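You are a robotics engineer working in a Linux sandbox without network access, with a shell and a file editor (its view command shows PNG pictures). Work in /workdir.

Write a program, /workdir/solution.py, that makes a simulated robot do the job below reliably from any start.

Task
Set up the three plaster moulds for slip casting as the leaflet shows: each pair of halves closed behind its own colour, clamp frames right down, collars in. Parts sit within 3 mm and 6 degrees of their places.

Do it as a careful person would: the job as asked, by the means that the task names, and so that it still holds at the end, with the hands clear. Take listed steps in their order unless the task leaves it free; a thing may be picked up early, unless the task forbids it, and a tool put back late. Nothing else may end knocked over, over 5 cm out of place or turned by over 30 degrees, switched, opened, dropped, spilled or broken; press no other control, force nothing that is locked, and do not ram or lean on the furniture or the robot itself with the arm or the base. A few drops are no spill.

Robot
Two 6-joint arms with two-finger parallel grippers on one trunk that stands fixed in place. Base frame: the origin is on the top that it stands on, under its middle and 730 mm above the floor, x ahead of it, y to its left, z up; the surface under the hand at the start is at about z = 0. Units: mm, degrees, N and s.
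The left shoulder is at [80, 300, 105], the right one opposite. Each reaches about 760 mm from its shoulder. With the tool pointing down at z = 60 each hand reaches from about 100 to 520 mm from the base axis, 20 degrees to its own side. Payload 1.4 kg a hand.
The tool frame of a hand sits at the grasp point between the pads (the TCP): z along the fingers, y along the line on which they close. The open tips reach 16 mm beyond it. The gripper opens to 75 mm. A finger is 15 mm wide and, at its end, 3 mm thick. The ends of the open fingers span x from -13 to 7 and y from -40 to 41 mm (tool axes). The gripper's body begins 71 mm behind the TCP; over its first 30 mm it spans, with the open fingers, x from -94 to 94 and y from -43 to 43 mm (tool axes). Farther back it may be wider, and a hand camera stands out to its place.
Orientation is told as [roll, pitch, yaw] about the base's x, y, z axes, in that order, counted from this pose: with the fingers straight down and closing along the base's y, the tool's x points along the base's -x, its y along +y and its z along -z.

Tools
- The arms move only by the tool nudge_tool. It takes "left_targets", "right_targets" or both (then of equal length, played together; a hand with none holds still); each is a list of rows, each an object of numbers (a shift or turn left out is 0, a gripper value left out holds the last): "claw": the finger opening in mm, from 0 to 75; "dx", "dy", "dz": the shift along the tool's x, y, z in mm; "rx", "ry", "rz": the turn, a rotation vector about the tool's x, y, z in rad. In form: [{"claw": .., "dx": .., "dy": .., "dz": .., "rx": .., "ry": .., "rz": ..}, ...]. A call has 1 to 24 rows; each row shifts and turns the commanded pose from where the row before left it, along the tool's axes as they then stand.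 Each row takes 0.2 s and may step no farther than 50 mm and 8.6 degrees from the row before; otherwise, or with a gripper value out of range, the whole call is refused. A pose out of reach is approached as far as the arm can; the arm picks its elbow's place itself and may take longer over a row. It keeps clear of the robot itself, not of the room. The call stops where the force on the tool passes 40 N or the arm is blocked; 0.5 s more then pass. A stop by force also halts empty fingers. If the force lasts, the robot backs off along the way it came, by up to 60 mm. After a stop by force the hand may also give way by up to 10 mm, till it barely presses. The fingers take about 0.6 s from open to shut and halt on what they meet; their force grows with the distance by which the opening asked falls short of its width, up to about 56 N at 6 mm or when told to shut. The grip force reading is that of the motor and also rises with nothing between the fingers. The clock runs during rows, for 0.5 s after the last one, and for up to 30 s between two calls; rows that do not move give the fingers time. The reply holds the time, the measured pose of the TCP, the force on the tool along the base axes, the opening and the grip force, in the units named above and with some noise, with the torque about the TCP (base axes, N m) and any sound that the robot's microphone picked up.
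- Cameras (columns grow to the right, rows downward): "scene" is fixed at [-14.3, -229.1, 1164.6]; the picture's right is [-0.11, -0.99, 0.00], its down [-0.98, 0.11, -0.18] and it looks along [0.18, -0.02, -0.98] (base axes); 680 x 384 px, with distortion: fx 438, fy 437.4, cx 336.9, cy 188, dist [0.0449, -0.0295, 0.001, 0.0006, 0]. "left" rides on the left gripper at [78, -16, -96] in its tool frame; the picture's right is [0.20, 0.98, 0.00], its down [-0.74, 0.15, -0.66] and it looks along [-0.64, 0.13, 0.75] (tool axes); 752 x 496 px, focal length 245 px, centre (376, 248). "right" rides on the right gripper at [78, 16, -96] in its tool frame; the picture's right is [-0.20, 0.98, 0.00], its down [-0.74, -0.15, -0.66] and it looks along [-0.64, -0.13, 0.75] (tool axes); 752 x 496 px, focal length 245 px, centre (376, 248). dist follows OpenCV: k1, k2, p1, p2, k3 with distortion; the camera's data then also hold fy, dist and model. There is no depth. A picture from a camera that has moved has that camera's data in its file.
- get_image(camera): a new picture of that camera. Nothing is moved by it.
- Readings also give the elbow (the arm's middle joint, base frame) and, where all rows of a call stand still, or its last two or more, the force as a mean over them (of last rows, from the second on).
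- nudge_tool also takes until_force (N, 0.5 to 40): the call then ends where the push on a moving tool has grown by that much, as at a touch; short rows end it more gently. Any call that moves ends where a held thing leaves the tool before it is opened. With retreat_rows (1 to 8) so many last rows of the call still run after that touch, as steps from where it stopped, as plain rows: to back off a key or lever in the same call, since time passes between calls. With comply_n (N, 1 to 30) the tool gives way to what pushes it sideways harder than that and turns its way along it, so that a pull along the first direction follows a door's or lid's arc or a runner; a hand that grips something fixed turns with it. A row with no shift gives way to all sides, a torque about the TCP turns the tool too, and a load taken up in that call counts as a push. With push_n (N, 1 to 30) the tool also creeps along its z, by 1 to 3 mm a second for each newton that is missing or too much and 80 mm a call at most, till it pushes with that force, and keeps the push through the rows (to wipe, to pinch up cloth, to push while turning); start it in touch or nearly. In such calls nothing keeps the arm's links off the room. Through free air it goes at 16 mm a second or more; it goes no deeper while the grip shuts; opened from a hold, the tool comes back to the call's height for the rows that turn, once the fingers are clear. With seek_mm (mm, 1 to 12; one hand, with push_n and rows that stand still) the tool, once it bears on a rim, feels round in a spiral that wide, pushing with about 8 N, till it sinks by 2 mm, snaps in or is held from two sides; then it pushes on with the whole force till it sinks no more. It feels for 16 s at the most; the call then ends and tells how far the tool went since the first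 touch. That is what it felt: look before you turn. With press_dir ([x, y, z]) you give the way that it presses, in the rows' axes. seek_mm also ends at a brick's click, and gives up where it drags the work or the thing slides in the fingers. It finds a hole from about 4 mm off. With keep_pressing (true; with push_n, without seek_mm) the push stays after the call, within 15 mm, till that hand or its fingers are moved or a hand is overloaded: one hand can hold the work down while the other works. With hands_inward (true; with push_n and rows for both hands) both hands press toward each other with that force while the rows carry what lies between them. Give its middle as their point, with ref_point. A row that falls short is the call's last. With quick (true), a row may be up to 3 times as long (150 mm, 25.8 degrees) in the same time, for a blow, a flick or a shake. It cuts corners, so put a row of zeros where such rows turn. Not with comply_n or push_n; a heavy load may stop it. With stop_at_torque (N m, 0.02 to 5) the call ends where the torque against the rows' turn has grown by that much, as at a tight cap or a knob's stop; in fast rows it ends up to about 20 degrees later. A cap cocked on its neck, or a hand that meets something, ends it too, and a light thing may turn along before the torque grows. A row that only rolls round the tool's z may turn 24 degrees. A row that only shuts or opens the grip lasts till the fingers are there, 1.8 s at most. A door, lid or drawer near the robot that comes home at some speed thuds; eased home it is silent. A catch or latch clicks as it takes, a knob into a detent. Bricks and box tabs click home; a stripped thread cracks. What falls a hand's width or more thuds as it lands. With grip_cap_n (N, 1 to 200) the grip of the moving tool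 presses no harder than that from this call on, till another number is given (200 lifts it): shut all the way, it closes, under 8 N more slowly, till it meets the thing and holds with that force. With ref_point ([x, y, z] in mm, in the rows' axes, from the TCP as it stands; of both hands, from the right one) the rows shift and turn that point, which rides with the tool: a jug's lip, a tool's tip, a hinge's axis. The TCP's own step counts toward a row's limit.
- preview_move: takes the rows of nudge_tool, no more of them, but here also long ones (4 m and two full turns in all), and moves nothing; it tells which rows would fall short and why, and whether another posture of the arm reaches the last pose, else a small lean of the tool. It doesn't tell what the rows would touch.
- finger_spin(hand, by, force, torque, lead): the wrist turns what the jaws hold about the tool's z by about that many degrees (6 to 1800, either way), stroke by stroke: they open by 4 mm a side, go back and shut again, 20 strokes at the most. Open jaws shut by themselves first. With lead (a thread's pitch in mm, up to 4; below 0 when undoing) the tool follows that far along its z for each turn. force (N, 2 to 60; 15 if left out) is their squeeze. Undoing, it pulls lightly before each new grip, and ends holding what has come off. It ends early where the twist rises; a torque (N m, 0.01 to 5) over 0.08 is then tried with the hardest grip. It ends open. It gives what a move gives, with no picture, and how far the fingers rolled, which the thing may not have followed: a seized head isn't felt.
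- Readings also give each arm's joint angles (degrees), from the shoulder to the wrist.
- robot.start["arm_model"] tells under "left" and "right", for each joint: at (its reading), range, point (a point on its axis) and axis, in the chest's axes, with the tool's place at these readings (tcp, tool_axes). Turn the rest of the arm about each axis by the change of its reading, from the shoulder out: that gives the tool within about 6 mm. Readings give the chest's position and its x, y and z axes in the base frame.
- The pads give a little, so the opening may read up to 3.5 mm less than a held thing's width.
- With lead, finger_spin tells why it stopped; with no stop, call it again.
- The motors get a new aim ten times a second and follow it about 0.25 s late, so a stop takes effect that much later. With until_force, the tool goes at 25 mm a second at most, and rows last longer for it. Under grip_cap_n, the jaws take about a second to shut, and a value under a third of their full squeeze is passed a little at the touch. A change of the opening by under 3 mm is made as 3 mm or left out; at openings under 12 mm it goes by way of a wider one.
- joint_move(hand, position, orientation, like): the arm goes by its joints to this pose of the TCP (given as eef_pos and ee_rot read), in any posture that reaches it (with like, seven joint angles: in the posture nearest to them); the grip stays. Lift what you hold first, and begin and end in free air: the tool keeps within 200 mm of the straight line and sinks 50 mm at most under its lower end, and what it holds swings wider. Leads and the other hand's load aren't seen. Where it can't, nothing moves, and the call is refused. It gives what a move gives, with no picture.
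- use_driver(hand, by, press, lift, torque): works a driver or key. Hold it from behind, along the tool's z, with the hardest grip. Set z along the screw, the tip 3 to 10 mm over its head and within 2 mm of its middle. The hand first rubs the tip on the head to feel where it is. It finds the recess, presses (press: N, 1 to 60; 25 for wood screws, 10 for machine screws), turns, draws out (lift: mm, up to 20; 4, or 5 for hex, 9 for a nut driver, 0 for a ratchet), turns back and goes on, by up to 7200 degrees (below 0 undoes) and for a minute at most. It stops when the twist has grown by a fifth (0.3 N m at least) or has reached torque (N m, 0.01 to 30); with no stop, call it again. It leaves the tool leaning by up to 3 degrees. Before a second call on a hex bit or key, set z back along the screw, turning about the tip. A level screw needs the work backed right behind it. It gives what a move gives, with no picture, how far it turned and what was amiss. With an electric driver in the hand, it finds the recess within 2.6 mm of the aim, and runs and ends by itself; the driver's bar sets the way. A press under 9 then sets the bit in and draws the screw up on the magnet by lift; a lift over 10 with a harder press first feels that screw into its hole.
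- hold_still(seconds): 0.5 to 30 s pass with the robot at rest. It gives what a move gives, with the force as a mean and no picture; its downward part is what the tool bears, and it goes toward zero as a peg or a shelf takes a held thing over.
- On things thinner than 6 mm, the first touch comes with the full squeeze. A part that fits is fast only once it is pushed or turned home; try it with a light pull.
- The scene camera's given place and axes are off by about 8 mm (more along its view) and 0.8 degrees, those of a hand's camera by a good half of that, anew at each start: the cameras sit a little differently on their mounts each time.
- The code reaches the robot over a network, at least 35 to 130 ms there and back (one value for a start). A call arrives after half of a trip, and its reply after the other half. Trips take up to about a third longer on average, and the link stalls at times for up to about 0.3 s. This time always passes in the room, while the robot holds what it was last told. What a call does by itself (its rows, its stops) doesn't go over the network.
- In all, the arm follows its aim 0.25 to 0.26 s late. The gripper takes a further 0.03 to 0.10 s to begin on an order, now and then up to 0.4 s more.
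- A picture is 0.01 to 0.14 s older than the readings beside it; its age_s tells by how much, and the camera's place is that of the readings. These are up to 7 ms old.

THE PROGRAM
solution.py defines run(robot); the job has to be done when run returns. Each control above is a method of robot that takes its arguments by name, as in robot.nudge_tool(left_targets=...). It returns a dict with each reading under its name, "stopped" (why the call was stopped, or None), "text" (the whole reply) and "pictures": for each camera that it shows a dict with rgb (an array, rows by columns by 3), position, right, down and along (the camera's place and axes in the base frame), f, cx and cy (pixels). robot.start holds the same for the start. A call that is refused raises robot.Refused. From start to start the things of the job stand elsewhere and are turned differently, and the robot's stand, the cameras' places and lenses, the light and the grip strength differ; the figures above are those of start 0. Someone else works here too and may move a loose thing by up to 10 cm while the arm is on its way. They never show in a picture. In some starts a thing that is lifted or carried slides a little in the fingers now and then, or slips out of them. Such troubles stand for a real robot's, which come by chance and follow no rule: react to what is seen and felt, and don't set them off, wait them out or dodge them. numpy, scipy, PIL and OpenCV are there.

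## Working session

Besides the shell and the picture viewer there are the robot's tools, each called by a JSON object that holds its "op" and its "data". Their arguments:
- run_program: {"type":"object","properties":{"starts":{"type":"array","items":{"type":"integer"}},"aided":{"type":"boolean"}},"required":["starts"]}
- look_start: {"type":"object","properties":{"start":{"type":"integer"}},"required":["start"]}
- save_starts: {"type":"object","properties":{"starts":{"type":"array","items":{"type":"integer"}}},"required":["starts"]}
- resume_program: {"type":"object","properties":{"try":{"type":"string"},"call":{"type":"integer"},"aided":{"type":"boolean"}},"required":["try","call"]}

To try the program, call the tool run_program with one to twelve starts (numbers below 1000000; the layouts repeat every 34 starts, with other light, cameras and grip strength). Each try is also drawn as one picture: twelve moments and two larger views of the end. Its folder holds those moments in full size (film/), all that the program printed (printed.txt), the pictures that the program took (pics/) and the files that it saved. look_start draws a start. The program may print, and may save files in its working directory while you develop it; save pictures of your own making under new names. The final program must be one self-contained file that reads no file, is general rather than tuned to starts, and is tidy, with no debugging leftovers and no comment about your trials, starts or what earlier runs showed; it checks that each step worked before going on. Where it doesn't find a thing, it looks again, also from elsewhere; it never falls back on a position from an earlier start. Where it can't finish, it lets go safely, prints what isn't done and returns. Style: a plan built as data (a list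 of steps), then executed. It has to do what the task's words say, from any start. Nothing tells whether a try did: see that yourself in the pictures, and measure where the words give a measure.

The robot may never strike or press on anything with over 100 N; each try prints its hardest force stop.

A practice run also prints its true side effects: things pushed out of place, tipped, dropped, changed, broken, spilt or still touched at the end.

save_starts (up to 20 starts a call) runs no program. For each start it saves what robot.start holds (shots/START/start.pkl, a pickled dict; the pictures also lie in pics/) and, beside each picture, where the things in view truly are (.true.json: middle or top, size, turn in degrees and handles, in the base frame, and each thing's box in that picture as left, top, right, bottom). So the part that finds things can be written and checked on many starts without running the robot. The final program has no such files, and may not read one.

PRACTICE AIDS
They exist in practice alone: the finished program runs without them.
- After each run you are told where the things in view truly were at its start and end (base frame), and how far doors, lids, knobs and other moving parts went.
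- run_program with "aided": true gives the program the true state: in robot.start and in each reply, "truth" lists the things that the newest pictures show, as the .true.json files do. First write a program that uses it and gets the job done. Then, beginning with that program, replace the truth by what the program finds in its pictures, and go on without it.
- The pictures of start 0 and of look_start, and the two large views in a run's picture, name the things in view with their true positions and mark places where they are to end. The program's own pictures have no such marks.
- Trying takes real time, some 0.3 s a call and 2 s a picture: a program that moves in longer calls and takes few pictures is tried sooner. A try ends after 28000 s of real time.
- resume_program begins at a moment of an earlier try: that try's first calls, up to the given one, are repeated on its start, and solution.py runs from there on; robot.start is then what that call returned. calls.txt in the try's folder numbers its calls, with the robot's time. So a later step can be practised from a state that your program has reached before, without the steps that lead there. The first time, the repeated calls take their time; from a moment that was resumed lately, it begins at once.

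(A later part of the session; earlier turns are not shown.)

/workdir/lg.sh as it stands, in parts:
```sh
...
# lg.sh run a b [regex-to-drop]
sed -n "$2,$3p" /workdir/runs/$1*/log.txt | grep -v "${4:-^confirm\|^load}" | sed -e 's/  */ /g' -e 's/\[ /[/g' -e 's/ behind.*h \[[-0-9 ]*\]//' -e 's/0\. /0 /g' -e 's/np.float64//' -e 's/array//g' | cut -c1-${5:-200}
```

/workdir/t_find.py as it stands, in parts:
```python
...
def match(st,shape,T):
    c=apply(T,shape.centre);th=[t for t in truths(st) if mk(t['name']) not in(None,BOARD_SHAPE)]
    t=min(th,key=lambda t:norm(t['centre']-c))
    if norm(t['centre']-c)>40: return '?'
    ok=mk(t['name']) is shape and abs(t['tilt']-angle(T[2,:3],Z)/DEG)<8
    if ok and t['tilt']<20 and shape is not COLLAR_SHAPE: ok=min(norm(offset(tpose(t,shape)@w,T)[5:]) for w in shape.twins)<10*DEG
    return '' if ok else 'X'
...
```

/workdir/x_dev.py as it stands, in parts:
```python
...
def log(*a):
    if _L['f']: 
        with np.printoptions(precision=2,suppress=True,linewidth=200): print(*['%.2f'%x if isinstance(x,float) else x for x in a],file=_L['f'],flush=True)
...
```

{"op": "run_program", "data": {"starts": [110,102,105,119,112,121]}}

```text
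start 110: the program did not end by itself; ended at 41 s after 34 calls; force stops 0; side effects: none; picture: runs/016_start110/film.png
truly, at the start (base frame, mm): casting bed middle [230.0, 2.0, 18.0], turned 171.0 degrees; mould foot middle [-9.0, 137.0, 12.0], turned 5.0 degrees; short mould half middle [227.0, 255.0, 32.0], turned 153.0 degrees; clamp frame middle [205.0, -280.0, 17.0], turned -90.0 degrees; pouring collar middle [419.0, 153.0, 22.0], turned -34.0 degrees; mould foot middle [205.0, -138.0, 21.0], turned 117.0 degrees; tall mould half middle [305.0, -176.0, 44.0], turned 90.0 degrees; tall mould half middle [305.0, 401.0, 44.0], turned -90.0 degrees; clamp frame middle [405.0, -190.0, 17.0], turned -90.0 degrees; pouring collar middle [420.0, 327.0, 22.0], turned 170.0 degrees; mould foot middle [120.0, 433.0, 17.0], turned -137.0 degrees; medium mould half middle [305.0, -256.0, 38.0], turned -134.0 degrees; medium mould half middle [305.0, 343.0, 38.0], turned -90.0 degrees; clamp frame middle [427.0, -289.0, 17.0], turned -143.0 degrees; pouring collar middle [405.0, 400.0, 22.0], turned -90.0 degrees; mould parts board middle [305.0, 50.0, 5.0], turned -90.0 degrees
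truly, at the end (base frame, mm): casting bed middle [230.0, 2.0, 18.0], turned 171.0 degrees; mould foot middle [-9.0, 137.0, 12.0], turned 5.0 degrees; short mould half middle [227.0, 255.0, 32.0], turned 153.0 degrees; short mould half middle [212.0, -367.0, 29.0], turned -129.0 degrees; clamp frame middle [205.0, -280.0, 17.0], turned -90.0 degrees; pouring collar middle [419.0, 153.0, 22.0], turned -34.0 degrees; mould foot middle [205.0, -138.0, 21.0], turned 117.0 degrees; tall mould half middle [305.0, -176.0, 44.0], turned 90.0 degrees; tall mould half middle [305.0, 401.0, 44.0], turned -90.0 degrees; clamp frame middle [405.0, -190.0, 17.0], turned -90.0 degrees; pouring collar middle [420.0, 327.0, 22.0], turned 170.0 degrees; mould foot middle [120.0, 433.0, 17.0], turned -137.0 degrees; medium mould half middle [305.0, -256.0, 38.0], turned -134.0 degrees; medium mould half middle [305.0, 343.0, 38.0], turned -90.0 degrees; clamp frame middle [427.0, -289.0, 17.0], turned -143.0 degrees; pouring collar middle [405.0, 400.0, 22.0], turned -90.0 degrees

start 102: the program ran to its end; ended at 202 s after 139 calls; force stops 0; side effects: none; picture: runs/016_start102/film.png
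truly, at the start (base frame, mm): casting bed middle [108.0, -158.0, 17.0], turned 169.0 degrees; mould foot middle [104.0, -34.0, 17.0], turned 43.0 degrees; short mould half middle [285.0, -539.0, 32.0], turned -91.0 degrees; clamp frame middle [184.0, -578.0, 17.0], turned -91.0 degrees; pouring collar middle [385.0, -131.0, 22.0], turned 4.0 degrees; mould foot middle [170.0, -659.0, 18.0], turned 78.0 degrees; tall mould half middle [192.0, -464.0, 44.0], turned -72.0 degrees; tall mould half middle [260.0, 139.0, 44.0], turned 10.0 degrees; clamp frame middle [386.0, -492.0, 17.0], turned -91.0 degrees; pouring collar middle [394.0, 23.0, 22.0], turned -91.0 degrees; mould foot middle [178.0, 159.0, 19.0], turned 15.0 degrees; medium mould half middle [308.0, -645.0, 38.0], turned 33.0 degrees; medium mould half middle [294.0, 43.0, 38.0], turned -91.0 degrees; clamp frame middle [384.0, -587.0, 17.0], turned -91.0 degrees; pouring collar middle [377.0, 111.0, 22.0], turned -68.0 degrees; mould parts board middle [290.0, -250.0, 5.0], turned -91.0 degrees
truly, at the end (base frame, mm): casting bed middle [108.0, -158.0, 17.0], turned 169.0 degrees; mould foot middle [104.0, -34.0, 17.0], turned 43.0 degrees; short mould half middle [196.0, -37.0, 32.0], turned -105.0 degrees; short mould half middle [285.0, -539.0, 32.0], turned -91.0 degrees; clamp frame middle [184.0, -578.0, 17.0], turned -91.0 degrees; pouring collar middle [385.0, -131.0, 22.0], turned 4.0 degrees; mould foot middle [208.0, -181.0, 36.0], turned -101.0 degrees; tall mould half middle [192.0, -464.0, 44.0], turned -72.0 degrees; tall mould half middle [260.0, 139.0, 44.0], turned 10.0 degrees; clamp frame middle [386.0, -492.0, 17.0], turned -91.0 degrees; mould foot middle [107.0, -160.0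, 31.0], turned -101.0 degrees; medium mould half middle [308.0, -645.0, 38.0], turned 33.0 degrees; medium mould half middle [294.0, 43.0, 38.0], turned -91.0 degrees; clamp frame middle [384.0, -587.0, 17.0], turned -91.0 degrees; pouring collar middle [377.0, 111.0, 22.0], turned -68.0 degrees; mould parts board middle [290.0, -250.0, 5.0], turned -91.0 degrees
Not done: foot of the green mould, left half of the red mould, left half of the blue mould, left half of the green mould, right half of the red mould, right half of the blue mould, right half of the green mould, frame of the red mould, frame of the blue mould, frame of the green mould, collar of the red mould, collar of the blue mould, collar of the green mould.

start 105: the program ran to its end; ended at 1501 s after 952 calls; force stops 0; side effects: none; picture: runs/016_start105/film.png
truly, at the start (base frame, mm): casting bed middle [230.0, 183.0, 18.0], turned -89.0 degrees; mould foot middle [181.0, 403.0, 21.0], turned -30.0 degrees; short mould half middle [325.0, 418.0, 32.0], turned 91.0 degrees; short mould half middle [126.0, -189.0, 15.0], turned 46.0 degrees; clamp frame middle [233.0, -147.0, 17.0], turned -89.0 degrees; pouring collar middle [430.0, 360.0, 22.0], turned 128.0 degrees; mould foot middle [204.0, -18.0, 21.0], turned -178.0 degrees; tall mould half middle [294.0, -264.0, 15.0], turned 158.0 degrees; tall mould half middle [330.0, 543.0, 44.0], turned 68.0 degrees; clamp frame middle [432.0, -54.0, 17.0], turned -89.0 degrees; pouring collar middle [424.0, 461.0, 22.0], turned -89.0 degrees; mould foot middle [222.0, 587.0, 20.0], turned -172.0 degrees; medium mould half middle [349.0, -187.0, 38.0], turned -151.0 degrees; medium mould half middle [324.0, 478.0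, 38.0], turned -89.0 degrees; clamp frame middle [433.0, -149.0, 17.0], turned -89.0 degrees; pouring collar middle [423.0, 536.0, 22.0], turned -89.0 degrees
truly, at the end (base frame, mm): casting bed middle [231.0, 183.0, 18.0], turned -89.0 degrees; mould foot middle [233.0, 288.0, 32.0], turned -89.0 degrees; short mould half middle [233.0, 305.0, 61.0], turned 90.0 degrees; short mould half middle [233.0, 276.0, 61.0], turned -90.0 degrees; clamp frame middle [237.0, 79.0, 82.0], turned -89.0 degrees; pouring collar middle [430.0, 360.0, 22.0], turned 128.0 degrees; mould foot middle [234.0, 182.0, 32.0], turned -180.0 degrees; tall mould half middle [232.0, 170.0, 73.0], turned -95.0 degrees; tall mould half middle [235.0, 195.0, 73.0], turned 85.0 degrees; clamp frame middle [233.0, 182.0, 94.0], turned -95.0 degrees; pouring collar middle [424.0, 461.0, 22.0], turned -89.0 degrees; mould foot middle [236.0, 79.0, 32.0], turned 91.0 degrees; medium mould half middle [236.0, 66.0, 67.0], turned -89.0 degrees; medium mould half middle [236.0, 92.0, 67.0], turned 91.0 degrees; clamp frame middle [433.0, -149.0, 17.0], turned -89.0 degrees; pouring collar middle [423.0, 536.0, 22.0], turned -89.0 degrees
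Not done: frame of the red mould, frame of the blue mould, collar of the red mould, collar of the blue mould, collar of the green mould.

start 119: the program ran to its end; ended at 1273 s after 824 calls; force stops 0; side effects: none; picture: runs/016_start119/film.png
truly, at the start (base frame, mm): casting bed middle [288.0, 185.0, 18.0], turned 49.0 degrees; mould foot middle [289.0, 395.0, 21.0], turned -129.0 degrees; short mould half middle [165.0, 422.0, 23.0], turned 177.0 degrees; short mould half middle [338.0, -40.0, 32.0], turned 48.0 degrees; clamp frame middle [251.0, -144.0, 17.0], turned 164.0 degrees; pouring collar middle [455.0, 400.0, 22.0], turned -90.0 degrees; mould foot middle [380.0, -271.0, 12.0], turned -179.0 degrees; tall mould half middle [98.0, -28.0, 35.0], turned 150.0 degrees; tall mould half middle [355.0, 551.0, 44.0], turned -90.0 degrees; clamp frame middle [455.0, -40.0, 17.0], turned -90.0 degrees; pouring collar middle [455.0, 475.0, 22.0], turned -90.0 degrees; mould foot middle [211.0, 607.0, 19.0], turned 4.0 degrees; medium mould half middle [355.0, 493.0, 38.0], turned -90.0 degrees; clamp frame middle [455.0, -135.0, 17.0], turned -90.0 degrees; pouring collar middle [464.0, 577.0, 22.0], turned -93.0 degrees; rust red t-shirt middle [307.0, -397.0, 44.0], its own corners (two of the hem, then the upper outer ends) [[213.0, -405.0, 3.0], [317.0, -379.0, 2.0], [226.0, -526.0, 12.0], [238.0, -338.0, 1.0]], the middle of its top edge [417.0, -429.0, 5.0], 12% lying open
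truly, at the end (base frame, mm): casting bed middle [290.0, 184.0, 18.0], turned 48.0 degrees; mould foot middle [218.0, 109.0, 31.0], turned -132.0 degrees; short mould half middle [209.0, 99.0, 61.0], turned -131.0 degrees; short mould half middle [226.0, 119.0, 61.0], turned 50.0 degrees; clamp frame middle [218.0, 109.0, 70.0], turned 140.0 degrees; pouring collar middle [354.0, 265.0, 101.0], turned 169.0 degrees; mould foot middle [356.0, 264.0, 32.0], turned -132.0 degrees; tall mould half middle [295.0, 195.0, 73.0], turned 48.0 degrees; tall mould half middle [278.0, 176.0, 73.0], turned -132.0 degrees; clamp frame middle [286.0, 186.0, 94.0], turned -132.0 degrees; pouring collar middle [218.0, 110.0, 89.0], turned 68.0 degrees; mould foot middle [287.0, 186.0, 31.0], turned -42.0 degrees; medium mould half middle [364.0, 274.0, 67.0], turned 48.0 degrees; medium mould half middle [346.0, 254.0, 67.0], turned -132.0 degrees; clamp frame middle [355.0, 264.0, 82.0], turned -132.0 degrees; pouring collar middle [286.0, 186.0, 113.0], turned -136.0 degrees
All three moulds are set up.

start 112: the program ran to its end; ended at 1917 s after 1269 calls; force stops 0; side effects: none; picture: runs/016_start112/film.png
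truly, at the start (base frame, mm): casting bed middle [265.0, -51.0, 18.0], turned -161.0 degrees; mould foot middle [315.0, 235.0, 21.0], turned 89.0 degrees; short mould half middle [165.0, 151.0, 28.0], turned -130.0 degrees; short mould half middle [170.0, -376.0, 29.0], turned -126.0 degrees; clamp frame middle [255.0, -330.0, 17.0], turned -90.0 degrees; pouring collar middle [446.0, 157.0, 22.0], turned -60.0 degrees; mould foot middle [349.0, -443.0, 12.0], turned -66.0 degrees; tall mould half middle [230.0, -222.0, 44.0], turned -97.0 degrees; tall mould half middle [568.0, 343.0, 15.0], turned -157.0 degrees; clamp frame middle [455.0, -240.0, 17.0], turned -90.0 degrees; pouring collar middle [455.0, 275.0, 22.0], turned -90.0 degrees; mould foot middle [257.0, 388.0, 21.0], turned -130.0 degrees; medium mould half middle [372.0, -240.0, 38.0], turned 133.0 degrees; medium mould half middle [309.0, 302.0, 38.0], turned -89.0 degrees; clamp frame middle [455.0, -335.0, 17.0], turned -90.0 degrees; pouring collar middle [440.0, 384.0, 22.0], turned 147.0 degrees
truly, at the end (base frame, mm): casting bed middle [265.0, -51.0, 18.0], turned -162.0 degrees; mould foot middle [364.0, -21.0, 32.0], turned 108.0 degrees; short mould half middle [378.0, -18.0, 61.0], turned 14.0 degrees; short mould half middle [352.0, -23.0, 61.0], turned -166.0 degrees; clamp frame middle [365.0, -21.0, 70.0], turned -76.0 degrees; pouring collar middle [265.0, -57.0, 113.0], turned -142.0 degrees; mould foot middle [166.0, -88.0, 31.0], turned -71.0 degrees; tall mould half middle [277.0, -52.0, 73.0], turned 19.0 degrees; tall mould half middle [253.0, -61.0, 73.0], turned -161.0 degrees; clamp frame middle [166.0, -89.0, 82.0], turned -71.0 degrees; pouring collar middle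 [167.0, -89.0, 101.0], turned 151.0 degrees; mould foot middle [265.0, -55.0, 31.0], turned 18.0 degrees; medium mould half middle [154.0, -93.0, 67.0], turned -161.0 degrees; medium mould half middle [178.0, -85.0, 67.0], turned 19.0 degrees; clamp frame middle [265.0, -57.0, 94.0], turned -161.0 degrees; pouring collar middle [367.0, -21.0, 89.0], turned 150.0 degrees
All three moulds are set up.

start 121: the program ran to its end; ended at 2836 s after 1965 calls; force stops 0; side effects: none; picture: runs/016_start121/film.png
truly, at the start (base frame, mm): casting bed middle [236.0, 65.0, 18.0], turned 17.0 degrees; mould foot middle [235.0, 235.0, 21.0], turned 58.0 degrees; short mould half middle [355.0, 234.0, 32.0], turned 90.0 degrees; short mould half middle [344.0, -304.0, 32.0], turned 170.0 degrees; clamp frame middle [255.0, -330.0, 17.0], turned -90.0 degrees; pouring collar middle [455.0, 200.0, 22.0], turned -90.0 degrees; mould foot middle [264.0, -460.0, 12.0], turned -74.0 degrees; tall mould half middle [169.0, -345.0, 40.0], turned -135.0 degrees; tall mould half middle [378.0, 384.0, 44.0], turned -179.0 degrees; clamp frame middle [443.0, -223.0, 17.0], turned -3.0 degrees; pouring collar middle [455.0, 275.0, 22.0], turned -90.0 degrees; mould foot middle [174.0, 357.0, 17.0], turned -91.0 degrees; medium mould half middle [417.0, -448.0, 29.0], turned -46.0 degrees; medium mould half middle [560.0, 367.0, 14.0], turned -153.0 degrees; clamp frame middle [455.0, -335.0, 17.0], turned -90.0 degrees; pouring collar middle [455.0, 350.0, 22.0], turned -90.0 degrees
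truly, at the end (base frame, mm): casting bed middle [242.0, 65.0, 18.0], turned 17.0 degrees; clamp frame middle [115.0, 142.0, 8.0], turned -140.0 degrees; pouring collar middle [456.0, 200.0, 22.0], turned -90.0 degrees; mould foot middle [242.0, 68.0, 32.0], turned 107.0 degrees; tall mould half middle [254.0, 72.0, 73.0], turned 17.0 degrees; tall mould half middle [190.0, 51.0, 60.0], turned -163.0 degrees; clamp frame middle [311.0, 197.0, 17.0], turned 109.0 degrees; pouring collar middle [456.0, 275.0, 22.0], turned -90.0 degrees; mould foot middle [343.0, 97.0, 32.0], turned -73.0 degrees; medium mould half middle [298.0, 88.0, 48.0], turned 17.0 degrees; medium mould half middle [346.0, 99.0, 72.0], turned 13.0 degrees; clamp frame middle [241.0, 68.0, 94.0], turned 107.0 degrees; pouring collar middle [456.0, 350.0, 22.0], turned -90.0 degrees; rust red t-shirt middle [307.0, -597.0, 44.0], its own corners (two of the hem, then the upper outer ends) [[213.0, -605.0, 3.0], [317.0, -579.0, 2.0], [226.0, -726.0, 12.0], [238.0, -538.0, 1.0]], the middle of its top edge [417.0, -629.0, 5.0], 12% lying open
Not done: frame of the red mould, frame of the green mould, collar of the red mould, collar of the blue mould, collar of the green mould.
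```

```bash
cd /workdir; ls runs/016_start110; tail -5 runs/016_start110/printed.txt; tail -3 runs/016_start110/calls.txt | cut -c1-200; tail -5 runs/016_start110/log.txt | cut -c1-200; for s in 102 105; do echo "--- $s"; grep "==" runs/016_start$s/log.txt | sed -e 's/  */ /g' -e 's/ of the//' -e 's/ mould//' -e 's/== //' | cut -c1-120; done
```

```text
calls.txt
film
film.png
log.txt
pics
printed.txt
solution.py
32 37.7 s get_image
33 37.8 s get_image
34 40.6 s nudge_tool
  drive r 9 t32.4 F [ 1  0 -1] w75.0 behind [ 0.4 -0.1 -0.7  0.4  0.5  1.1] h [ 1 -1 -1  1 -1 -1] 
  drive l 22 t37.6 F [-1  1 -2] w75.0 behind [ 0.6  0.   0.9 -0.5 -0.7  0.2] h [ 1  1 -1 -1 -1 -1] 
  drive r 22 t37.6 F [0 0 0] w75.0 behind [ 0.4  0.2 -0.3 -0.6  0.6  0.5] h [ 1  1 -1 -1  1  1] 
  drive l 11 t40.6 F [2 1 2] w75.0 behind [ 0.9 -0.1 -0.2  0.2  0.7  4.3] h [ 1 -1  1  1 -1  1] 
  drive r 11 t40.6 F [2 0 2] w75.0 behind [-0.1 -0.1  0.2 -0.7 -0.6 -0.5] h [-1 -1  1 -1  1  1] 
--- 102
SCENE missing []
DO foot red right True 0.70 [ 177. -658. 17.] 10
SLID [-0.7 0.1 2.0 -0.1 -3.0 -0.0]
RESULT foot red [1.0 0.6 0.1 -0.2 0.6 0.0] []
DO foot blue left True 1.50 [177. 160. 19.] 10
SLID [0.0 0.0 2.2 -0.3 -2.2 -0.1]
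RESULT foot blue [0.0 -0.7 -1.0 0.2 0.2 -0.2] []
DO foot green right True 1.70 [105. -33. 16.] 10
TROUBLE there is no free way
DO foot green right True 1.70 [105. -33. 16.] 10
TROUBLE the left arm was stopped: out of reach
DO foot green right True 1.70 [105. -33. 16.] 10
TROUBLE the left arm was stopped: out of reach
DO foot green right True 1.70 [105. -33. 16.] 10
TROUBLE the left arm was stopped: out of reach
DO foot green right True 1.70 [105. -33. 16.] 10
TROUBLE the left arm was stopped: out of reach
DO foot green right True 1.70 [105. -33. 16.] 10
TROUBLE the left arm was stopped: out of reach
DO foot green right True 1.70 [105. -33. 16.] 10
TROUBLE the left arm was stopped: out of reach
END cpu 95.14
--- 105
SCENE missing []
DO foot red left True 0.00 [184. 401. 20.] 0
RESULT foot red [-0.8 0.7 -1.0 0.2 0.0 -0.0] []
DO foot blue left True 0.00 [206. -20. 21.] 0
RESULT foot blue [-1.0 0.6 -0.8 -0.0 0.2 -0.0] []
DO foot green left True 0.40 [227. 587. 19.] 10
RESULT foot green [0.3 0.1 -1.5 0.4 0.0 -1.0] []
DO left half red left True 0.00 [328. 418. 32.] 0
RESULT left half red [-1.5 0.5 1.0 0.3 -0.1 -0.0] []
DO left half green left True 0.30 [327. 475. 38.] 10
TROUBLE the green half does not slide home
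PUT AWAY [329. 75. 9.]
DO left half green right True 1.20 [342. 83. 38.] 20
RESULT left half green [2.7 -1.0 -0.2 0.1 -1.4 0.3] []
TROUBLE the left half green does not sit right
DO left half green right True 1.20 [236. 88. 67.] 20
RESULT left half green [0.6 -0.9 -0.1 0.4 0.5 -0.1] []
DO left half blue left True 1.80 [334. 543. 44.] 0
RESULT left half blue [-1.3 0.3 0.6 0.1 -0.1 -2.9] []
DO right half green right True 1.30 [ 349. -191. 38.] 10
TROUBLE the green half is not where it was
LOST green half [ 349. -192. 38.]
SCENE missing []
DO right half green right True 1.30 [ 309. -101. 38.] 10
RESULT right half green [1.5 -0.7 -0.2 -0.1 -0.9 0.6] ['[-1.4 -0.9 0.1 0.1 -0.3 -0.2]']
DO right half red left False 12.30 [ 128. -192. 15.] 110
DO right half red right False 7.30 [229. -58. 23.] 40
DO right half red left True 0.30 [260. -54. 32.] 10
SLID [0.7 0.1 3.9 -0.0 -0.9 -0.1]
RESULT right half red [-1.4 0.7 0.5 0.3 0.3 -0.6] ['[-4.0 0.6 -0.5 0.3 0.2 -0.6]']
DO right half blue right False 15.30 [ 296. -267. 15.] 110
DO right half blue left False 7.50 [ 341. -169. 23.] 50
DO right half blue left True 0.30 [258. -57. 44.] 10
RESULT right half blue [-1.5 0.7 0.3 0.8 0.2 -2.9] ['[-2.5 -0.7 -0.1 0.1 0.1 -3.2]']
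DO frame blue left True 1.20 [ 235. -150. 16.] 20
RESULT frame blue [0.2 2.8 -0.1 2.1 -0.7 -3.9] ['[-1.0 0.9 -0.2 -0.0 0.0 -3.5]', '[0.6 0.8 -0.0 -0.5 -0.1 -3.8]']
TROUBLE the frame blue does not sit right
DO frame green left True 1.20 [239. 181. 94.] 10
RESULT frame green [-0.6 1.2 -0.9 0.2 -0.2 0.5] ['[-2.9 0.6 -0.0 0.1 0.0 -0.0]', '[-1.2 0.3 -0.1 0.2 -0.1 0.5]']
DO frame blue left True 2.50 [437. -57. 16.] 20
RESULT frame blue [0.5 1.9 -1.0 0.1 1.2 -4.1] ['[-0.2 0.3 -0.3 -0.1 0.1 -4.3]', '[0.7 0.2 -0.1 -0.4 -0.2 -4.4]']
TROUBLE the frame blue does not sit right
DO frame blue left True 1.70 [239. 180. 93.] 10
RESULT frame blue [0.7 1.1 -0.7 -0.6 0.2 -4.5] ['[-0.1 0.6 -0.4 -0.1 0.0 -4.7]', '[0.5 0.0 -0.3 -0.4 -0.2 -4.7]']
TROUBLE the frame blue does not sit right
DO frame blue left True 1.70 [238. 180. 93.] 10
RESULT frame blue [0.6 0.6 -0.5 0.6 -0.6 -5.4] ['[-0.1 -0.0 -0.4 -0.2 -0.0 -5.0]', '[0.6 -0.2 -0.4 -0.5 -0.2 -5.2]']
TROUBLE the frame blue does not sit right
DO frame blue left True 1.70 [237. 180. 94.] 10
RESULT frame blue [0.7 0.4 -0.8 0.6 -0.4 -6.2] ['[0.2 -1.2 -0.4 -0.2 -0.0 -5.4]', '[0.9 -0.3 -0.5 -0.4 -0.2 -5.8]']
TROUBLE the frame blue does not sit right
DO frame blue left True 1.70 [237. 180. 93.] 10
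RESULT frame blue [0.7 0.4 -0.4 1.2 -0.6 -6.1] ['[0.4 -1.8 -0.2 -0.4 -0.1 -5.2]', '[0.8 -0.6 -0.6 -0.4 -0.2 -5.7]']
TROUBLE the frame blue does not sit right
DO frame blue left True 1.70 [237. 180. 94.] 10
RESULT frame blue [0.9 0.6 -0.6 0.6 -0.3 -5.8] ['[0.4 -1.6 -0.2 -0.5 -0.2 -5.2]', '[0.8 -0.5 -0.7 -0.4 -0.2 -5.8]']
TROUBLE the frame blue does not sit right
DO frame blue left True 1.70 [237. 179. 93.] 10
RESULT frame blue [1.2 0.2 -0.3 1.4 -0.5 -6.6] ['[1.0 -2.2 -0.0 -0.7 -0.3 -5.7]', '[1.0 -0.4 -0.7 -0.4 -0.2 -6.0]']
TROUBLE the frame blue does not sit right
END cpu 281.64
```

```bash
cd /workdir && for r in runs/016*; do echo $r $(stat -c %y $r/pics/000_left.png $r/log.txt $r/film.png | cut -c12-19) $(ls $r/pics/*.png | wc -l) $(tail -1 $r/log.txt | cut -c1-30); done; dmesg 2>/dev/null | tail -5; cat /sys/fs/cgroup/memory.events /sys/fs/cgroup/memory.peak /sys/fs/cgroup/memory.max 2>/dev/null; df -h /workdir | tail -1; du -sh runs; for s in 119 112 121; do echo "--- $s"; grep "==" runs/016_start$s/log.txt | grep -v "DO.*True\|RESULT foot\|RESULT collar\|SCENE" | sed -e 's/  */ /g' -e 's/ of the//' -e 's/ mould//' -e 's/== //' -e "s/'//g" | cut -c1-110 | head -52; done
```

```text
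runs/016_start102 00:00:00 12:58:35 00:00:00 57 == END cpu 95.14
runs/016_start105 00:00:00 13:44:25 00:00:00 405 == END cpu 281.64
runs/016_start110 00:00:00 12:46:27 00:00:00 25 drive r 11 t40.6 F [2 0 2] w
runs/016_start112 00:00:00 14:02:34 00:00:00 559 == END cpu 302.39
runs/016_start119 00:00:00 13:35:18 00:00:00 352 == END cpu 259.55
runs/016_start121 00:00:00 14:40:25 00:00:00 886 == END cpu 453.41
/dev/vda        252G  3.5G   78G   5% /
1.9G	runs
--- 119
TROUBLE the foot is not where it was
LOST foot [281. 398. 20.]
DO foot green right False 4.90 [ 375. -269. 11.] 0
RESULT left half red [0.7 -0.4 0.6 0.5 0.3 0.7] []
RESULT left half green [-0.8 -0.6 -0.5 0.2 0.8 0.1] []
RESULT left half blue [-1.2 -0.9 -0.5 0.1 1.2 0.3] []
RESULT right half red [0.7 0.5 1.4 0.8 1.4 1.1] [[0.9 -0.4 0.4 0.2 0.2 0.6]]
DO right half blue right False 4.80 [ 89. -25. 35.] 20
RESULT right half blue [-0.4 0.8 0.2 1.7 0.3 1.2] [[-0.9 -0.8 0.0 0.2 0.0 -0.2]]
DO right half green right False 11.90 [ 188. -249. 16.] 90
shun left [ 111. -139. 22.]
DO right half green right False 7.10 [ 115. -139. 14.] 50
SLID [-1.9 0.0 -3.2 -0.3 -1.6 0.6]
RESULT right half green [0.1 1.3 -0.9 3.0 -0.3 1.3] [[-2.4 -0.5 -0.1 0.3 0.0 -0.2]]
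SLID [0.2 0.5 -0.0 -0.9 3.1 -0.4]
SLID [-2.2 0.4 2.4 -0.2 -5.7 0.1]
RESULT frame red [1.9 0.3 -0.4 3.7 0.0 0.9] [[1.1 -1.1 0.4 0.1 0.4 1.0], [2.4 0.6 0.3 0.1 0.1 1.1]]
TROUBLE the frame red does not sit right
SLID [-1.3 0.6 -0.9 -1.7 -8.9 -0.9]
RESULT frame red [0.7 0.4 -0.3 0.3 0.5 1.0] [[0.6 1.4 0.5 0.5 0.3 0.9], [1.5 1.1 0.4 0.4 0.1 1.2]]
RESULT frame blue [-0.8 -0.7 -1.7 3.0 0.5 -0.6] [[-1.7 0.2 0.1 0.4 0.3 -0.5], [0.1 -0.0 0.2 0.5 0.0 -0.2]]
DO frame green right False 4.40 [ 451. -134. 16.] 0
RESULT frame green [-2.1 -0.9 -0.4 -1.1 -0.7 0.2] [[-3.2 1.4 0.1 0.7 0.1 -0.1], [-2.1 1.7 0.6 1.0 0.5 1.1]]
END cpu 259.55
--- 112
TROUBLE the foot does not go in
PUT AWAY [116. 56. 0.]
TROUBLE the foot is not where it was
LOST foot [311. 235. 20.]
RESULT left half red [0.4 0.1 0.8 0.1 0.1 -0.8] []
RESULT left half blue [1.5 1.1 0.6 0.1 0.3 0.3] []
RESULT left half green [-0.1 0.7 0.9 0.1 0.0 0.0] []
RESULT right half green [-0.3 1.2 0.7 0.3 -0.6 0.4] [[-0.8 1.2 0.5 0.2 -0.1 -0.1]]
SLID [0.6 -0.3 -2.4 2.9 -1.3 -3.5]
SLID [1.7 0.6 -0.7 1.1 -0.6 -0.9]
SLID [-2.9 0.1 1.7 0.2 -1.1 1.3]
TROUBLE the red half does not slide home
PUT AWAY [394. -98. 9.]
RESULT right half red [1.6 0.1 0.4 0.3 0.4 -1.0] [[-1.9 0.2 0.6 0.1 -0.2 -3.5]]
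DO right half blue left False 13.50 [564. 341. 15.] 110
DO right half blue left False 8.60 [425. 477. 14.] 50
RESULT right half blue [1.0 1.0 1.1 -0.1 0.1 0.2] [[0.8 1.1 -0.2 0.4 0.0 0.3]]
RESULT frame green [-0.3 1.1 -0.5 0.2 -0.9 0.7] [[0.1 0.9 0.2 0.3 0.1 0.2], [1.1 0.9 -0.1 0.1 -0.7 0.8]]
RESULT frame blue [1.5 1.4 -1.0 0.6 -1.5 0.7] [[1.2 1.3 -0.2 0.4 0.0 0.9], [2.1 0.9 -0.1 0.1 -0.6 0.9]]
TROUBLE the frame does not go in
PUT AWAY [ 396. -112. 9.]
TROUBLE the frame does not go in
PUT AWAY [ 396. -112. 9.]
TROUBLE the frame does not go in
PUT AWAY [ 424. -112. 9.]
SLID [-2.9 -0.4 -2.3 -0.2 -0.8 0.1]
SLID [0.4 0.1 0.4 -0.3 -0.6 -0.3]
RESULT frame red [-0.9 2.4 -3.1 2.9 -3.2 -4.8] [[-2.4 1.0 -0.1 0.7 -0.1 -5.2], [-0.1 0.3 0.0 0.3 -0.3 -2.7]]
TROUBLE the frame red does not sit right
RESULT frame red [1.5 1.5 -3.8 0.1 0.6 -3.5] [[0.1 -1.1 -0.1 0.6 -0.1 -3.3], [1.2 -1.6 -0.1 0.3 -0.2 -3.3]]
TROUBLE the frame red does not sit right
RESULT frame red [1.8 0.1 -2.9 0.4 -0.2 -3.9] [[0.3 -2.2 -0.2 0.5 -0.0 -3.7], [1.7 -2.7 -0.1 0.2 -0.2 -3.9]]
TROUBLE the frame red does not sit right
RESULT frame red [1.3 -1.2 -0.2 0.8 0.8 -3.9] [[0.9 -2.0 -0.2 0.4 0.0 -4.2], [1.4 -2.4 -0.2 0.1 -0.2 -4.2]]
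TROUBLE the collar red does not sit right
END cpu 302.39
--- 121
DO foot green left False 6.30 [174. 358. 17.] 40
TROUBLE the blue half does not slide home
PUT AWAY [254. 182. 9.]
RESULT left half blue [-0.3 -1.5 0.3 -0.3 -0.3 0.7] []
RESULT left half red [-0.2 -0.6 0.6 0.4 -0.7 0.1] []
DO left half green right False 4.80 [ 421. -451. 29.] 10
TROUBLE the green half does not slide home
PUT AWAY [314. 182. 9.]
RESULT left half green [-0.2 -0.7 0.2 0.6 -0.2 -0.2] []
DO right half red right False 4.80 [ 343. -304. 33.] 0
RESULT right half red [-1.2 0.1 0.7 1.6 1.2 1.0] [[-0.9 -0.7 0.2 0.1 0.3 -0.4]]
shun right [ 168. -345. 55.]
shun right [ 168. -347. 55.]
DO right half green left False 12.40 [561. 364. 16.] 110
DO right half green left False 7.30 [426. 478. 14.] 50
SLID [0.1 0.0 -2.3 0.1 0.1 -0.0]
TROUBLE the green half does not slide home
PUT AWAY [389. 12. 9.]
TROUBLE the green half does not slide home
PUT AWAY [385. 9. 9.]
SLID [-1.2 -0.1 -3.3 0.6 -0.5 -0.2]
RESULT right half green [-2.3 -1.0 0.7 0.8 0.6 -3.6] [[-4.0 -2.8 0.1 0.6 0.2 -3.1]]
DO right half blue right False 12.30 [ 168. -348. 41.] 40
SLID [-6.3 0.1 -0.2 -0.3 -8.1 -0.1]
SLID [-8.9 0.2 -1.4 0.0 -12.8 0.1]
TROUBLE the blue half does not slide home
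PUT AWAY [254. 182. 9.]
RESULT right half blue [-1.3 -0.4 1.2 1.0 0.3 0.7] [[-1.1 -1.9 0.2 0.4 0.1 0.3]]
TROUBLE the frame does not go in
PUT AWAY [116. 140. 0.]
SLID [0.5 0.1 -0.8 -0.0 3.0 0.1]
TROUBLE the frame does not go in
PUT AWAY [116. -84. 0.]
TROUBLE the frame does not go in
PUT AWAY [116. -84. 0.]
RESULT frame blue [1.1 -1.8 -1.2 0.4 -0.6 0.5] [[-1.1 -1.8 0.2 0.4 0.1 0.3], [1.3 0.8 -0.1 0.5 -0.1 0.9]]
TROUBLE the frame does not go in
PUT AWAY [116. -84. 0.]
RESULT frame green [-1.3 -1.5 3.3 0.4 0.3 -3.6] [[-4.0 -2.8 0.1 0.6 0.2 -3.1], [-1.7 -0.9 -0.4 0.5 0.2 -3.2]]
TROUBLE the frame green does not sit right
SLID [-1.1 0.4 -2.2 -0.1 -0.3 0.2]
RESULT frame green [-4.7 -1.3 2.6 0.6 -0.2 -2.7] [[-4.0 -2.8 0.1 0.6 0.2 -3.1], [-5.1 -0.8 0.2 0.7 0.2 -2.7]]
TROUBLE the frame green does not sit right
RESULT frame green [-3.8 -1.3 2.7 0.8 0.0 -2.5] [[-4.0 -2.8 0.1 0.6 0.2 -3.1], [-4.4 -0.3 1.0 0.9 0.3 -2.6]]
TROUBLE the frame green does not sit right
RESULT frame green [-3.0 -1.5 2.9 1.2 -1.1 -2.6] [[-4.0 -2.8 0.1 0.6 0.1 -3.1], [-3.5 -0.3 1.5 0.9 0.3 -2.6]]
TROUBLE the frame green does not sit right
TROUBLE the frame does not go in
PUT AWAY [312. 196. 9.]
TROUBLE the frame does not go in
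PUT AWAY [312. 196. 9.]
END cpu 453.41
```

```bash
cd /workdir && cat > sg.sh <<'E'
#!/bin/bash
# sg.sh run pattern k [maxlines]: the placement ending with the k-th line matching pattern
f=$(ls -d /workdir/runs/$1*)/log.txt
e=$(grep -n "== .*$2" $f | sed -n "$3p" | cut -d: -f1)
s=$(head -$e $f | grep -n "^travel" | tail -1 | cut -d: -f1)
sed -n "$s,${e}p" $f | awk '/^steer/{sub(/^steer/,"S");st=$0;next} /drive/{match($0,/F \[[^]]*\]/);F=substr($0,RSTART,RLENGTH); if($0~/stopped|reach/)F=F" STOP"; next} /^look/{print $2,st,F,ld;st="";ld="";next} /^load/{ld="L"$2;next} /^confirm|^travel/{next} {print "   "$0}' | sed -e 's/  */ /g' -e 's/\[ /[/g' -e 's/0\. /0 /g' -e 's/-0\.0/0/g' -e 's/\b0\.0\b/0/g' | cut -c1-130 | head -${4:-40}
E
chmod +x sg.sh; ./sg.sh 016_start105 "slide home" 1 36; echo; ./sg.sh 016_start105 "RESULT left half of the blue" 1
```

```text
82 F [2 -1 1] L0.77
83 S [0.8 -3.8 -16.7 -0.8 0 0] [09 0.62 3.26 -4.52 0.47 -0.15] F [0 1 0] L0.80
84 S [0.9 -1.6 0.4 -0.4 -0.1 0.4] [0 0 0 -0.39 0.03 -0.43] F [0 1 0] L0.80
85 S [0.9 -1.3 1.6 -0.5 -0.2 0.2] [0 0 0 -0.33 0.03 -0.2 ] F [1 1 -1] L0.81
 aligned [0 0.3 1.6 -0.1 -0.1 -0.1]
86 S [0 -3.7 -0.9 -0.1 -0.1 -0.1] [0 0.24 0 -0.62 0.69 0.02] F [1 1 1] L0.80
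87 S [-0.5 -4.3 -1.8 0.5 -0.3 0] [0 0.45 0 -0.89 1.07 -0.12] 1 F [-1 2 4] L0.81
 sliding [4.1 -0.4 -0.3 0.4 0.5 -0.1]
88 S [-0.4 -4.1 -1.3 0.5 -0.4 -0.1] [0 0.35 0 -1.04 1.31 -0.14] 2.50 F [0 4 3] L0.80
 sliding [3.8 -0.5 -0.4 0.3 0.6 -0.1]
89 S [-0.5 -3.8 -1.4 0.6 -0.4 -0.1] [0 0.36 0 -1.31 1.81 -0.19] 5 F [-1 2 4] L0.80
 sliding [3.2 -0.6 -0.5 0.4 0.7 -0.1]
90 S [-0.6 -3.2 -1.4 0.7 -0.4 -0.1] [0 0.34 0 -1.61 2.38 -0.26] 8 F [-1 2 4] L0.80
 sliding [1.7 -0.8 -0.6 0.4 1.1 -0.1]
91 S [-0.8 6.3 3.4 1.1 -0.4 -0.1] [0 -0.82 0 1.31 -0.95 0.24] F [0 -1 0] L0.81
92 S [1.4 0 -0.2 0.2 -0.2 -0.3] [0 0 0 -0.13 -0.28 0.33] F [1 -1 0] L0.81
 aligned [0.7 -0.6 -0.2 0 0 -0.3]
93 S [0.7 -4.7 -2.7 0 0 -0.3] [0 0.65 0 -0.97 0.72 0.22] F [0 0 0] L0.80
94 S [-0.9 -4.7 -1.6 0.4 -0.2 0] [0 0.4 0 -0.88 1.26 -0.19] 1 F [-1 2 3] L0.81
 sliding [3.6 -0.6 -0.4 0.3 0.6 0.2]
95 S [-0.6 -3.6 -1.4 0.6 -0.3 0.2] [0 0.35 0 -0.96 1.26 -0.37] 2.50 F [-2 3 3] L0.81
 sliding [3.3 -0.7 -0.4 0.3 0.7 -0.1]
96 S [-0.7 -3.3 -1.4 0.7 -0.3 -0.1] [0 0.34 0 -1.17 1.81 -0.18] 5 F [-1 2 4] L0.81
 sliding [2.6 -0.8 -0.5 0.3 0.9 -0.4]
97 S [-0.8 -2.6 -1.5 0.9 -0.3 -0.4] [0 0.35 0 -1.31 2.52 0.01] 8 F [-1 2 3] L0.80
 sliding [1.8 -0.7 -0.7 0.4 1.1 -0.4]
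98 S [-0.7 6.2 3.3 1.1 -0.4 -0.4] [0 -0.81 0 1.29 -0.91 0.54] F [1 -1 -1] L0.81
99 S [1.9 -0.2 1.1 0 -0.5 0.1] [0 0 0 -0.29 -0.39 04] F [1 -1 0] L0.81
 aligned [0.4 -0.7 1.0 -0.2 -0.1 0.2]
100 S [0.4 -4.7 -1.5 -0.2 -0.1 0.2] [0 0.38 0 -0.91 0.74 -0.28] F [-1 0 0] L0.81
101 S [-0.8 -5.5 -1.6 0.2 -0.2 0.2] [0 0.41 0 -1.04 1.32 -0.44] 1 F [-1 2 3] L0.80
 sliding [3.4 -1.5 -0.3 0.1 0.6 -0.3]
102 S [-1.5 -3.4 -1.3 0.6 -0.1 -0.3] [0 0.34 0 -0.64 1.59 0.04] 2.50 F [-1 2 4] L0.80
 sliding [3.3 -1.6 -0.3 0.1 0.6 -0.3]
103 S [-1.6 -3.3 -1.3 0.6 -0.1 -0.3] [0 0.33 0 -0.82 2.2 03] 5 F [-1 3 4] L0.81
 sliding [2.9 -1.5 -0.4 0.1 0.7 -0.4]

163 F [2 1 0] L0.76
164 S [1.8 -1.6 -18.4 0 0.4 -0.2] [-0.15 1.27 3.38 -4.22 0.16 0.03] F [0 2 1] L0.79
165 S [0.6 -0.2 3.5 -0.5 -0.8 -0.1] [0 -1.07 0 0.11 01 0.05] F [1 -1 0] L0.82
166 S [-1.1 0.5 -3.0 0.1 1.2 -0.1] [0 0.98 0 0.04 02 0.07] F [0 0 -1] L0.81
167 S [1.3 -0.3 2.7 -0.6 -0.7 -0.1] [0 -0.84 0 09 03 0.08] F [0 0 -1] L0.81
 aligned [0 0.2 -1.5 -0.1 0.6 -0.1]
168 S [0.1 -3.8 -4.1 -0.1 0.6 -0.1] [0 1.63 0 -0.6 0.96 0.15] F [0 0 0] L0.76
169 S [-0.3 -4.4 -1.2 0.2 -0.8 -0.1] [0 0.78 0 -0.46 1.4 0.21] 1 F [-2 2 5] L0.75
 sliding [2.3 -0.8 0.1 1.0 0.6 -0.1]
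170 S [-0.7 -2.3 -0.9 0.6 -1.0 -0.1] [0 0.5 0 -0.15 1.31 0.23] 2.50 F [-2 1 4] L0.73
 sliding [0.6 -1.3 -0.2 1.0 1.0 -0.2]
171 S [-1.3 -0.6 -1.2 1.0 -1.0 -0.2] [0 0.45 0 0.8 1.13 0.28] 5 F [-1 2 4] L0.73
 sliding [0 -1.1 -0.4 1.1 1.2 -0.2]
172 S [-1.1 0 -1.4 1.2 -1.1 -0.2] [0 0.42 0 1.55 0.77 0.32] 8 F [-1 1 3] L0.73
 sliding [-0.3 -1.0 -0.6 1.2 1.3 -0.2]
173 F [-2 0 -3] 
 == RESULT left half of the blue mould [-1.3 0.3 0.6 0.1 -0.1 -2.9] []
```

```bash
cd /workdir && ./sg.sh 016_start121 "frame does not go" 1 26; echo; ./sg.sh 016_start119 "RESULT frame of the red" 1 30 | grep -v sinking;  echo; ./sg.sh 016_start105 "RESULT frame of the blue" 1 30 | grep -v sinking
```

```text
404 F [1 3 1] L0.79
405 S [0 -2.6 -10.3 -0.2 0.1 0.3] [-0.1 -0.33 2.73 -2.16 -0.15 -0.39] F [-1 2 3] L0.77
406 S [0.3 0.6 0 0.2 0 0.2] [0 0 0 -0.1 01 -0.23] F [-1 3 1] L0.77
 aligned [0.2 0.5 0.1 0.2 0 0.3]
 sinking 0 [0.4 0.4 -26.5 0.2 0 0.3]
407 S [0.3 0.5 -6.4 0.2 0 0.3] [0 1.14 0 -0.15 04 -0.27] F [-2 -2 2] L0.75
 sinking 1 [2.7 0.2 -22.3 0.7 -0.7 -0.2]
408 S [2.5 0.2 -2.5 0.7 -0.7 -0.2] [0 0.47 0 -0.33 1.45 02] 2.50 F [-2 -1 2] L0.74
 sinking 2 [2.8 0.2 -22.1 0.7 -0.7 -0.2]
409 S [2.6 0.2 -2.5 0.7 -0.7 -0.2] [0 0.47 0 -0.5 2.21 04] 5.00 F [-3 -3 2] L0.74
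 sinking 3 [2.8 0.2 -21.8 0.7 -0.7 -0.3]
410 S [2.6 0.2 -2.5 0.7 -0.7 -0.3] [0 0.46 0 -0.66 2.94 05] 7.50 F [-4 -1 4] L0.74
 sinking 4 [2.8 0.2 -21.7 0.7 -0.6 -0.4]
411 S [2.6 0.2 4.9 0.7 -0.6 -0.4] [0 -0.83 0 -0.11 0.83 0.28] F [-1 2 0] L0.76
412 S [1.4 0.4 3.6 0.5 -0.4 -0.6] [0 -0.62 0 -0.14 0.51 0.54] F [-1 3 0] L0.77
413 S [-3.5 -0.5 -1.6 -0.4 1.2 -0.1] [0 0 0 0.29 -0.96 0.27] F [1 2 -1] L0.81
414 S [-1.2 -0.2 -1.4 -0.4 0.5 0.3] [0 0 0 0.16 -0.41 -0.29] F [1 2 1] L0.81
 aligned [-1.2 -0.1 -1.4 -0.4 0.5 0.5]
 sinking 0 [-1.0 -0.1 -28.0 -0.4 0.5 0.5]
415 S [-1.1 -0.1 -7.9 -0.4 0.5 0.5] [0 1.39 0 0.03 -0.46 -0.42] F [0 -1 2] L0.77
 sinking 1 [1.7 0.1 -23.3 0.3 -0.5 -0.1]
416 S [1.5 0 -3.2 0.3 -0.5 -0.1] [0 0.59 0 -0.23 1.16 09] 2.50 F [-3 -2 1] L0.77
 sinking 2 [1.6 0 -23.0 0.3 -0.4 -0.1]
417 S [1.5 0 -2.9 0.3 -0.4 -0.1] [0 0.52 0 -0.33 1.88 -0.18] 5.00 F [-3 -2 2] L0.78
 sinking 3 [1.6 0 -22.9 0.3 -0.4 0]
418 S [1.4 0 -2.8 0.3 -0.4 0] [0 0.51 0 -0.42 2.59 -0.27] 7.50 F [-3 -1 2] L0.77

233 F [1 2 1] L0.90
234 S [5.3 -0.5 -13.8 -0.3 0.1 -0.9] [-0.56 0.56 2.25 -2.62 0.07 0.35] F [-1 1 1] L0.89
235 S [0.6 -2.0 -4.3 -0.8 0.3 -0.2] [0 0.46 0 0.38 0.55 0.12] F [-1 0 0] L0.89
 aligned [-0.5 0.3 -0.1 0.3 0.3 0.3]
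 == SLID [0.2 0.5 0 -0.9 3.1 -0.4]
236 S [-0.4 0.3 -6.6 0.3 0.3 0.3] [0 1.02 0 -0.14 -0.25 -0.43] F [-1 0 0] L0.83
237 S [-0.9 0.5 -8.0 -1.6 -2.2 0.2] [1.2 0.2 0.44 -0.8 2.7 0.91] F [0 0 1] L0.78
238 S [-1.0 0.2 -8.0 0.1 0.1 0.2] [0 1.24 0 -0.13 -0.39 -0.34] F [0 -2 0] L0.85
239 S [-0.5 0.5 -4.7 0.8 -0.7 0.1] [0 0.74 0 -0.2 -0.29 -0.31] F [0 -2 2] L0.82
 == SLID [-2.2 0.4 2.4 -0.2 -5.7 0.1]
240 S [-0.3 -0.9 -7.3 0.3 -1.1 0] [0 1.04 0 0.03 0.01 -0.18] F [0 -2 2] L0.88
241 F [-1 0 -1] 
 == RESULT frame of the red mould [1.9 0.3 -0.4 3.7 0 0.9] ['[1.1 -1.1 0.4 0.1 0.4 1.0]', '[2.4 0.6 0.3 0.1 0.1 1.1]']

273 F [1 -1 2] L0.80
274 S [0.3 -2.0 -18.2 1.4 0.6 -0.4] [-1.24 1.13 3.27 -3.01 -0.97 -0.6 ] F [1 0 1] L0.79
275 S [-0.9 0.2 5.0 -0.5 -0.8 -0.2] [0 -1.47 0 0.15 0.12 0.16] F [2 0 1] L0.80
276 S [0.5 -0.3 -3.1 1.0 1.1 -0.3] [0 1.02 0 -0.1 0.07 0.29] F [0 1 2] L0.76
277 S [0.8 0.2 4.7 -0.3 -0.7 -0.4] [0 -1.28 0 -0.17 -0.12 0.42] F [0 0 0] L0.80
 aligned [1.5 1.1 -3.9 1.3 1.4 -0.1]
278 S [1.5 1.1 -10.4 1.3 1.4 -0.1] [0 3.16 0 04 -0.44 0.22] F [-1 2 5] L0.77
279 S [-6.9 3.0 -2.5 -0.8 0.8 -0.3] [0 0.38 0 2.1 0.73 0.08] 2.50 F [-1 2 6] L0.78
280 S [-8.0 3.8 -2.5 -1.0 0.7 -0.3] [0.66 -2.08 1.81 1.19 1.67 0.48] 5.00 F [1 -2 3] L0.78
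281 S [-0.2 0.9 -2.5 0.1 0.7 0.3] [0 0.74 0 1.44 -1.52 0.08] 7.50 F [-3 -1 9] L0.73
282 S [-2.0 -4.6 -8.0 -2.0 0.8 -0.1] [0.51 -0.43 2.05 -2.17 2.1 04] F [1 -2 1] L0.79
283 S [-1.2 0.1 -8.0 -0.6 0.3 0.2] [0.44 -0.41 2.08 -1.76 0.74 0.04] F [1 0 2] L0.71
284 S [-1.2 0.4 -8.0 -0.5 0.2 0.2] [0 2.36 0 0.14 0.1 -0.27] F [-3 0 9] L0.89
285 F [-1 0 -2] 
 == RESULT frame of the blue mould [0.2 2.8 -0.1 2.1 -0.7 -3.9] ['[-1.0 0.9 -0.2 0 0 -3.5]', '[0.6 0.8 0 -0.5 -0.1 -3.8]']
```

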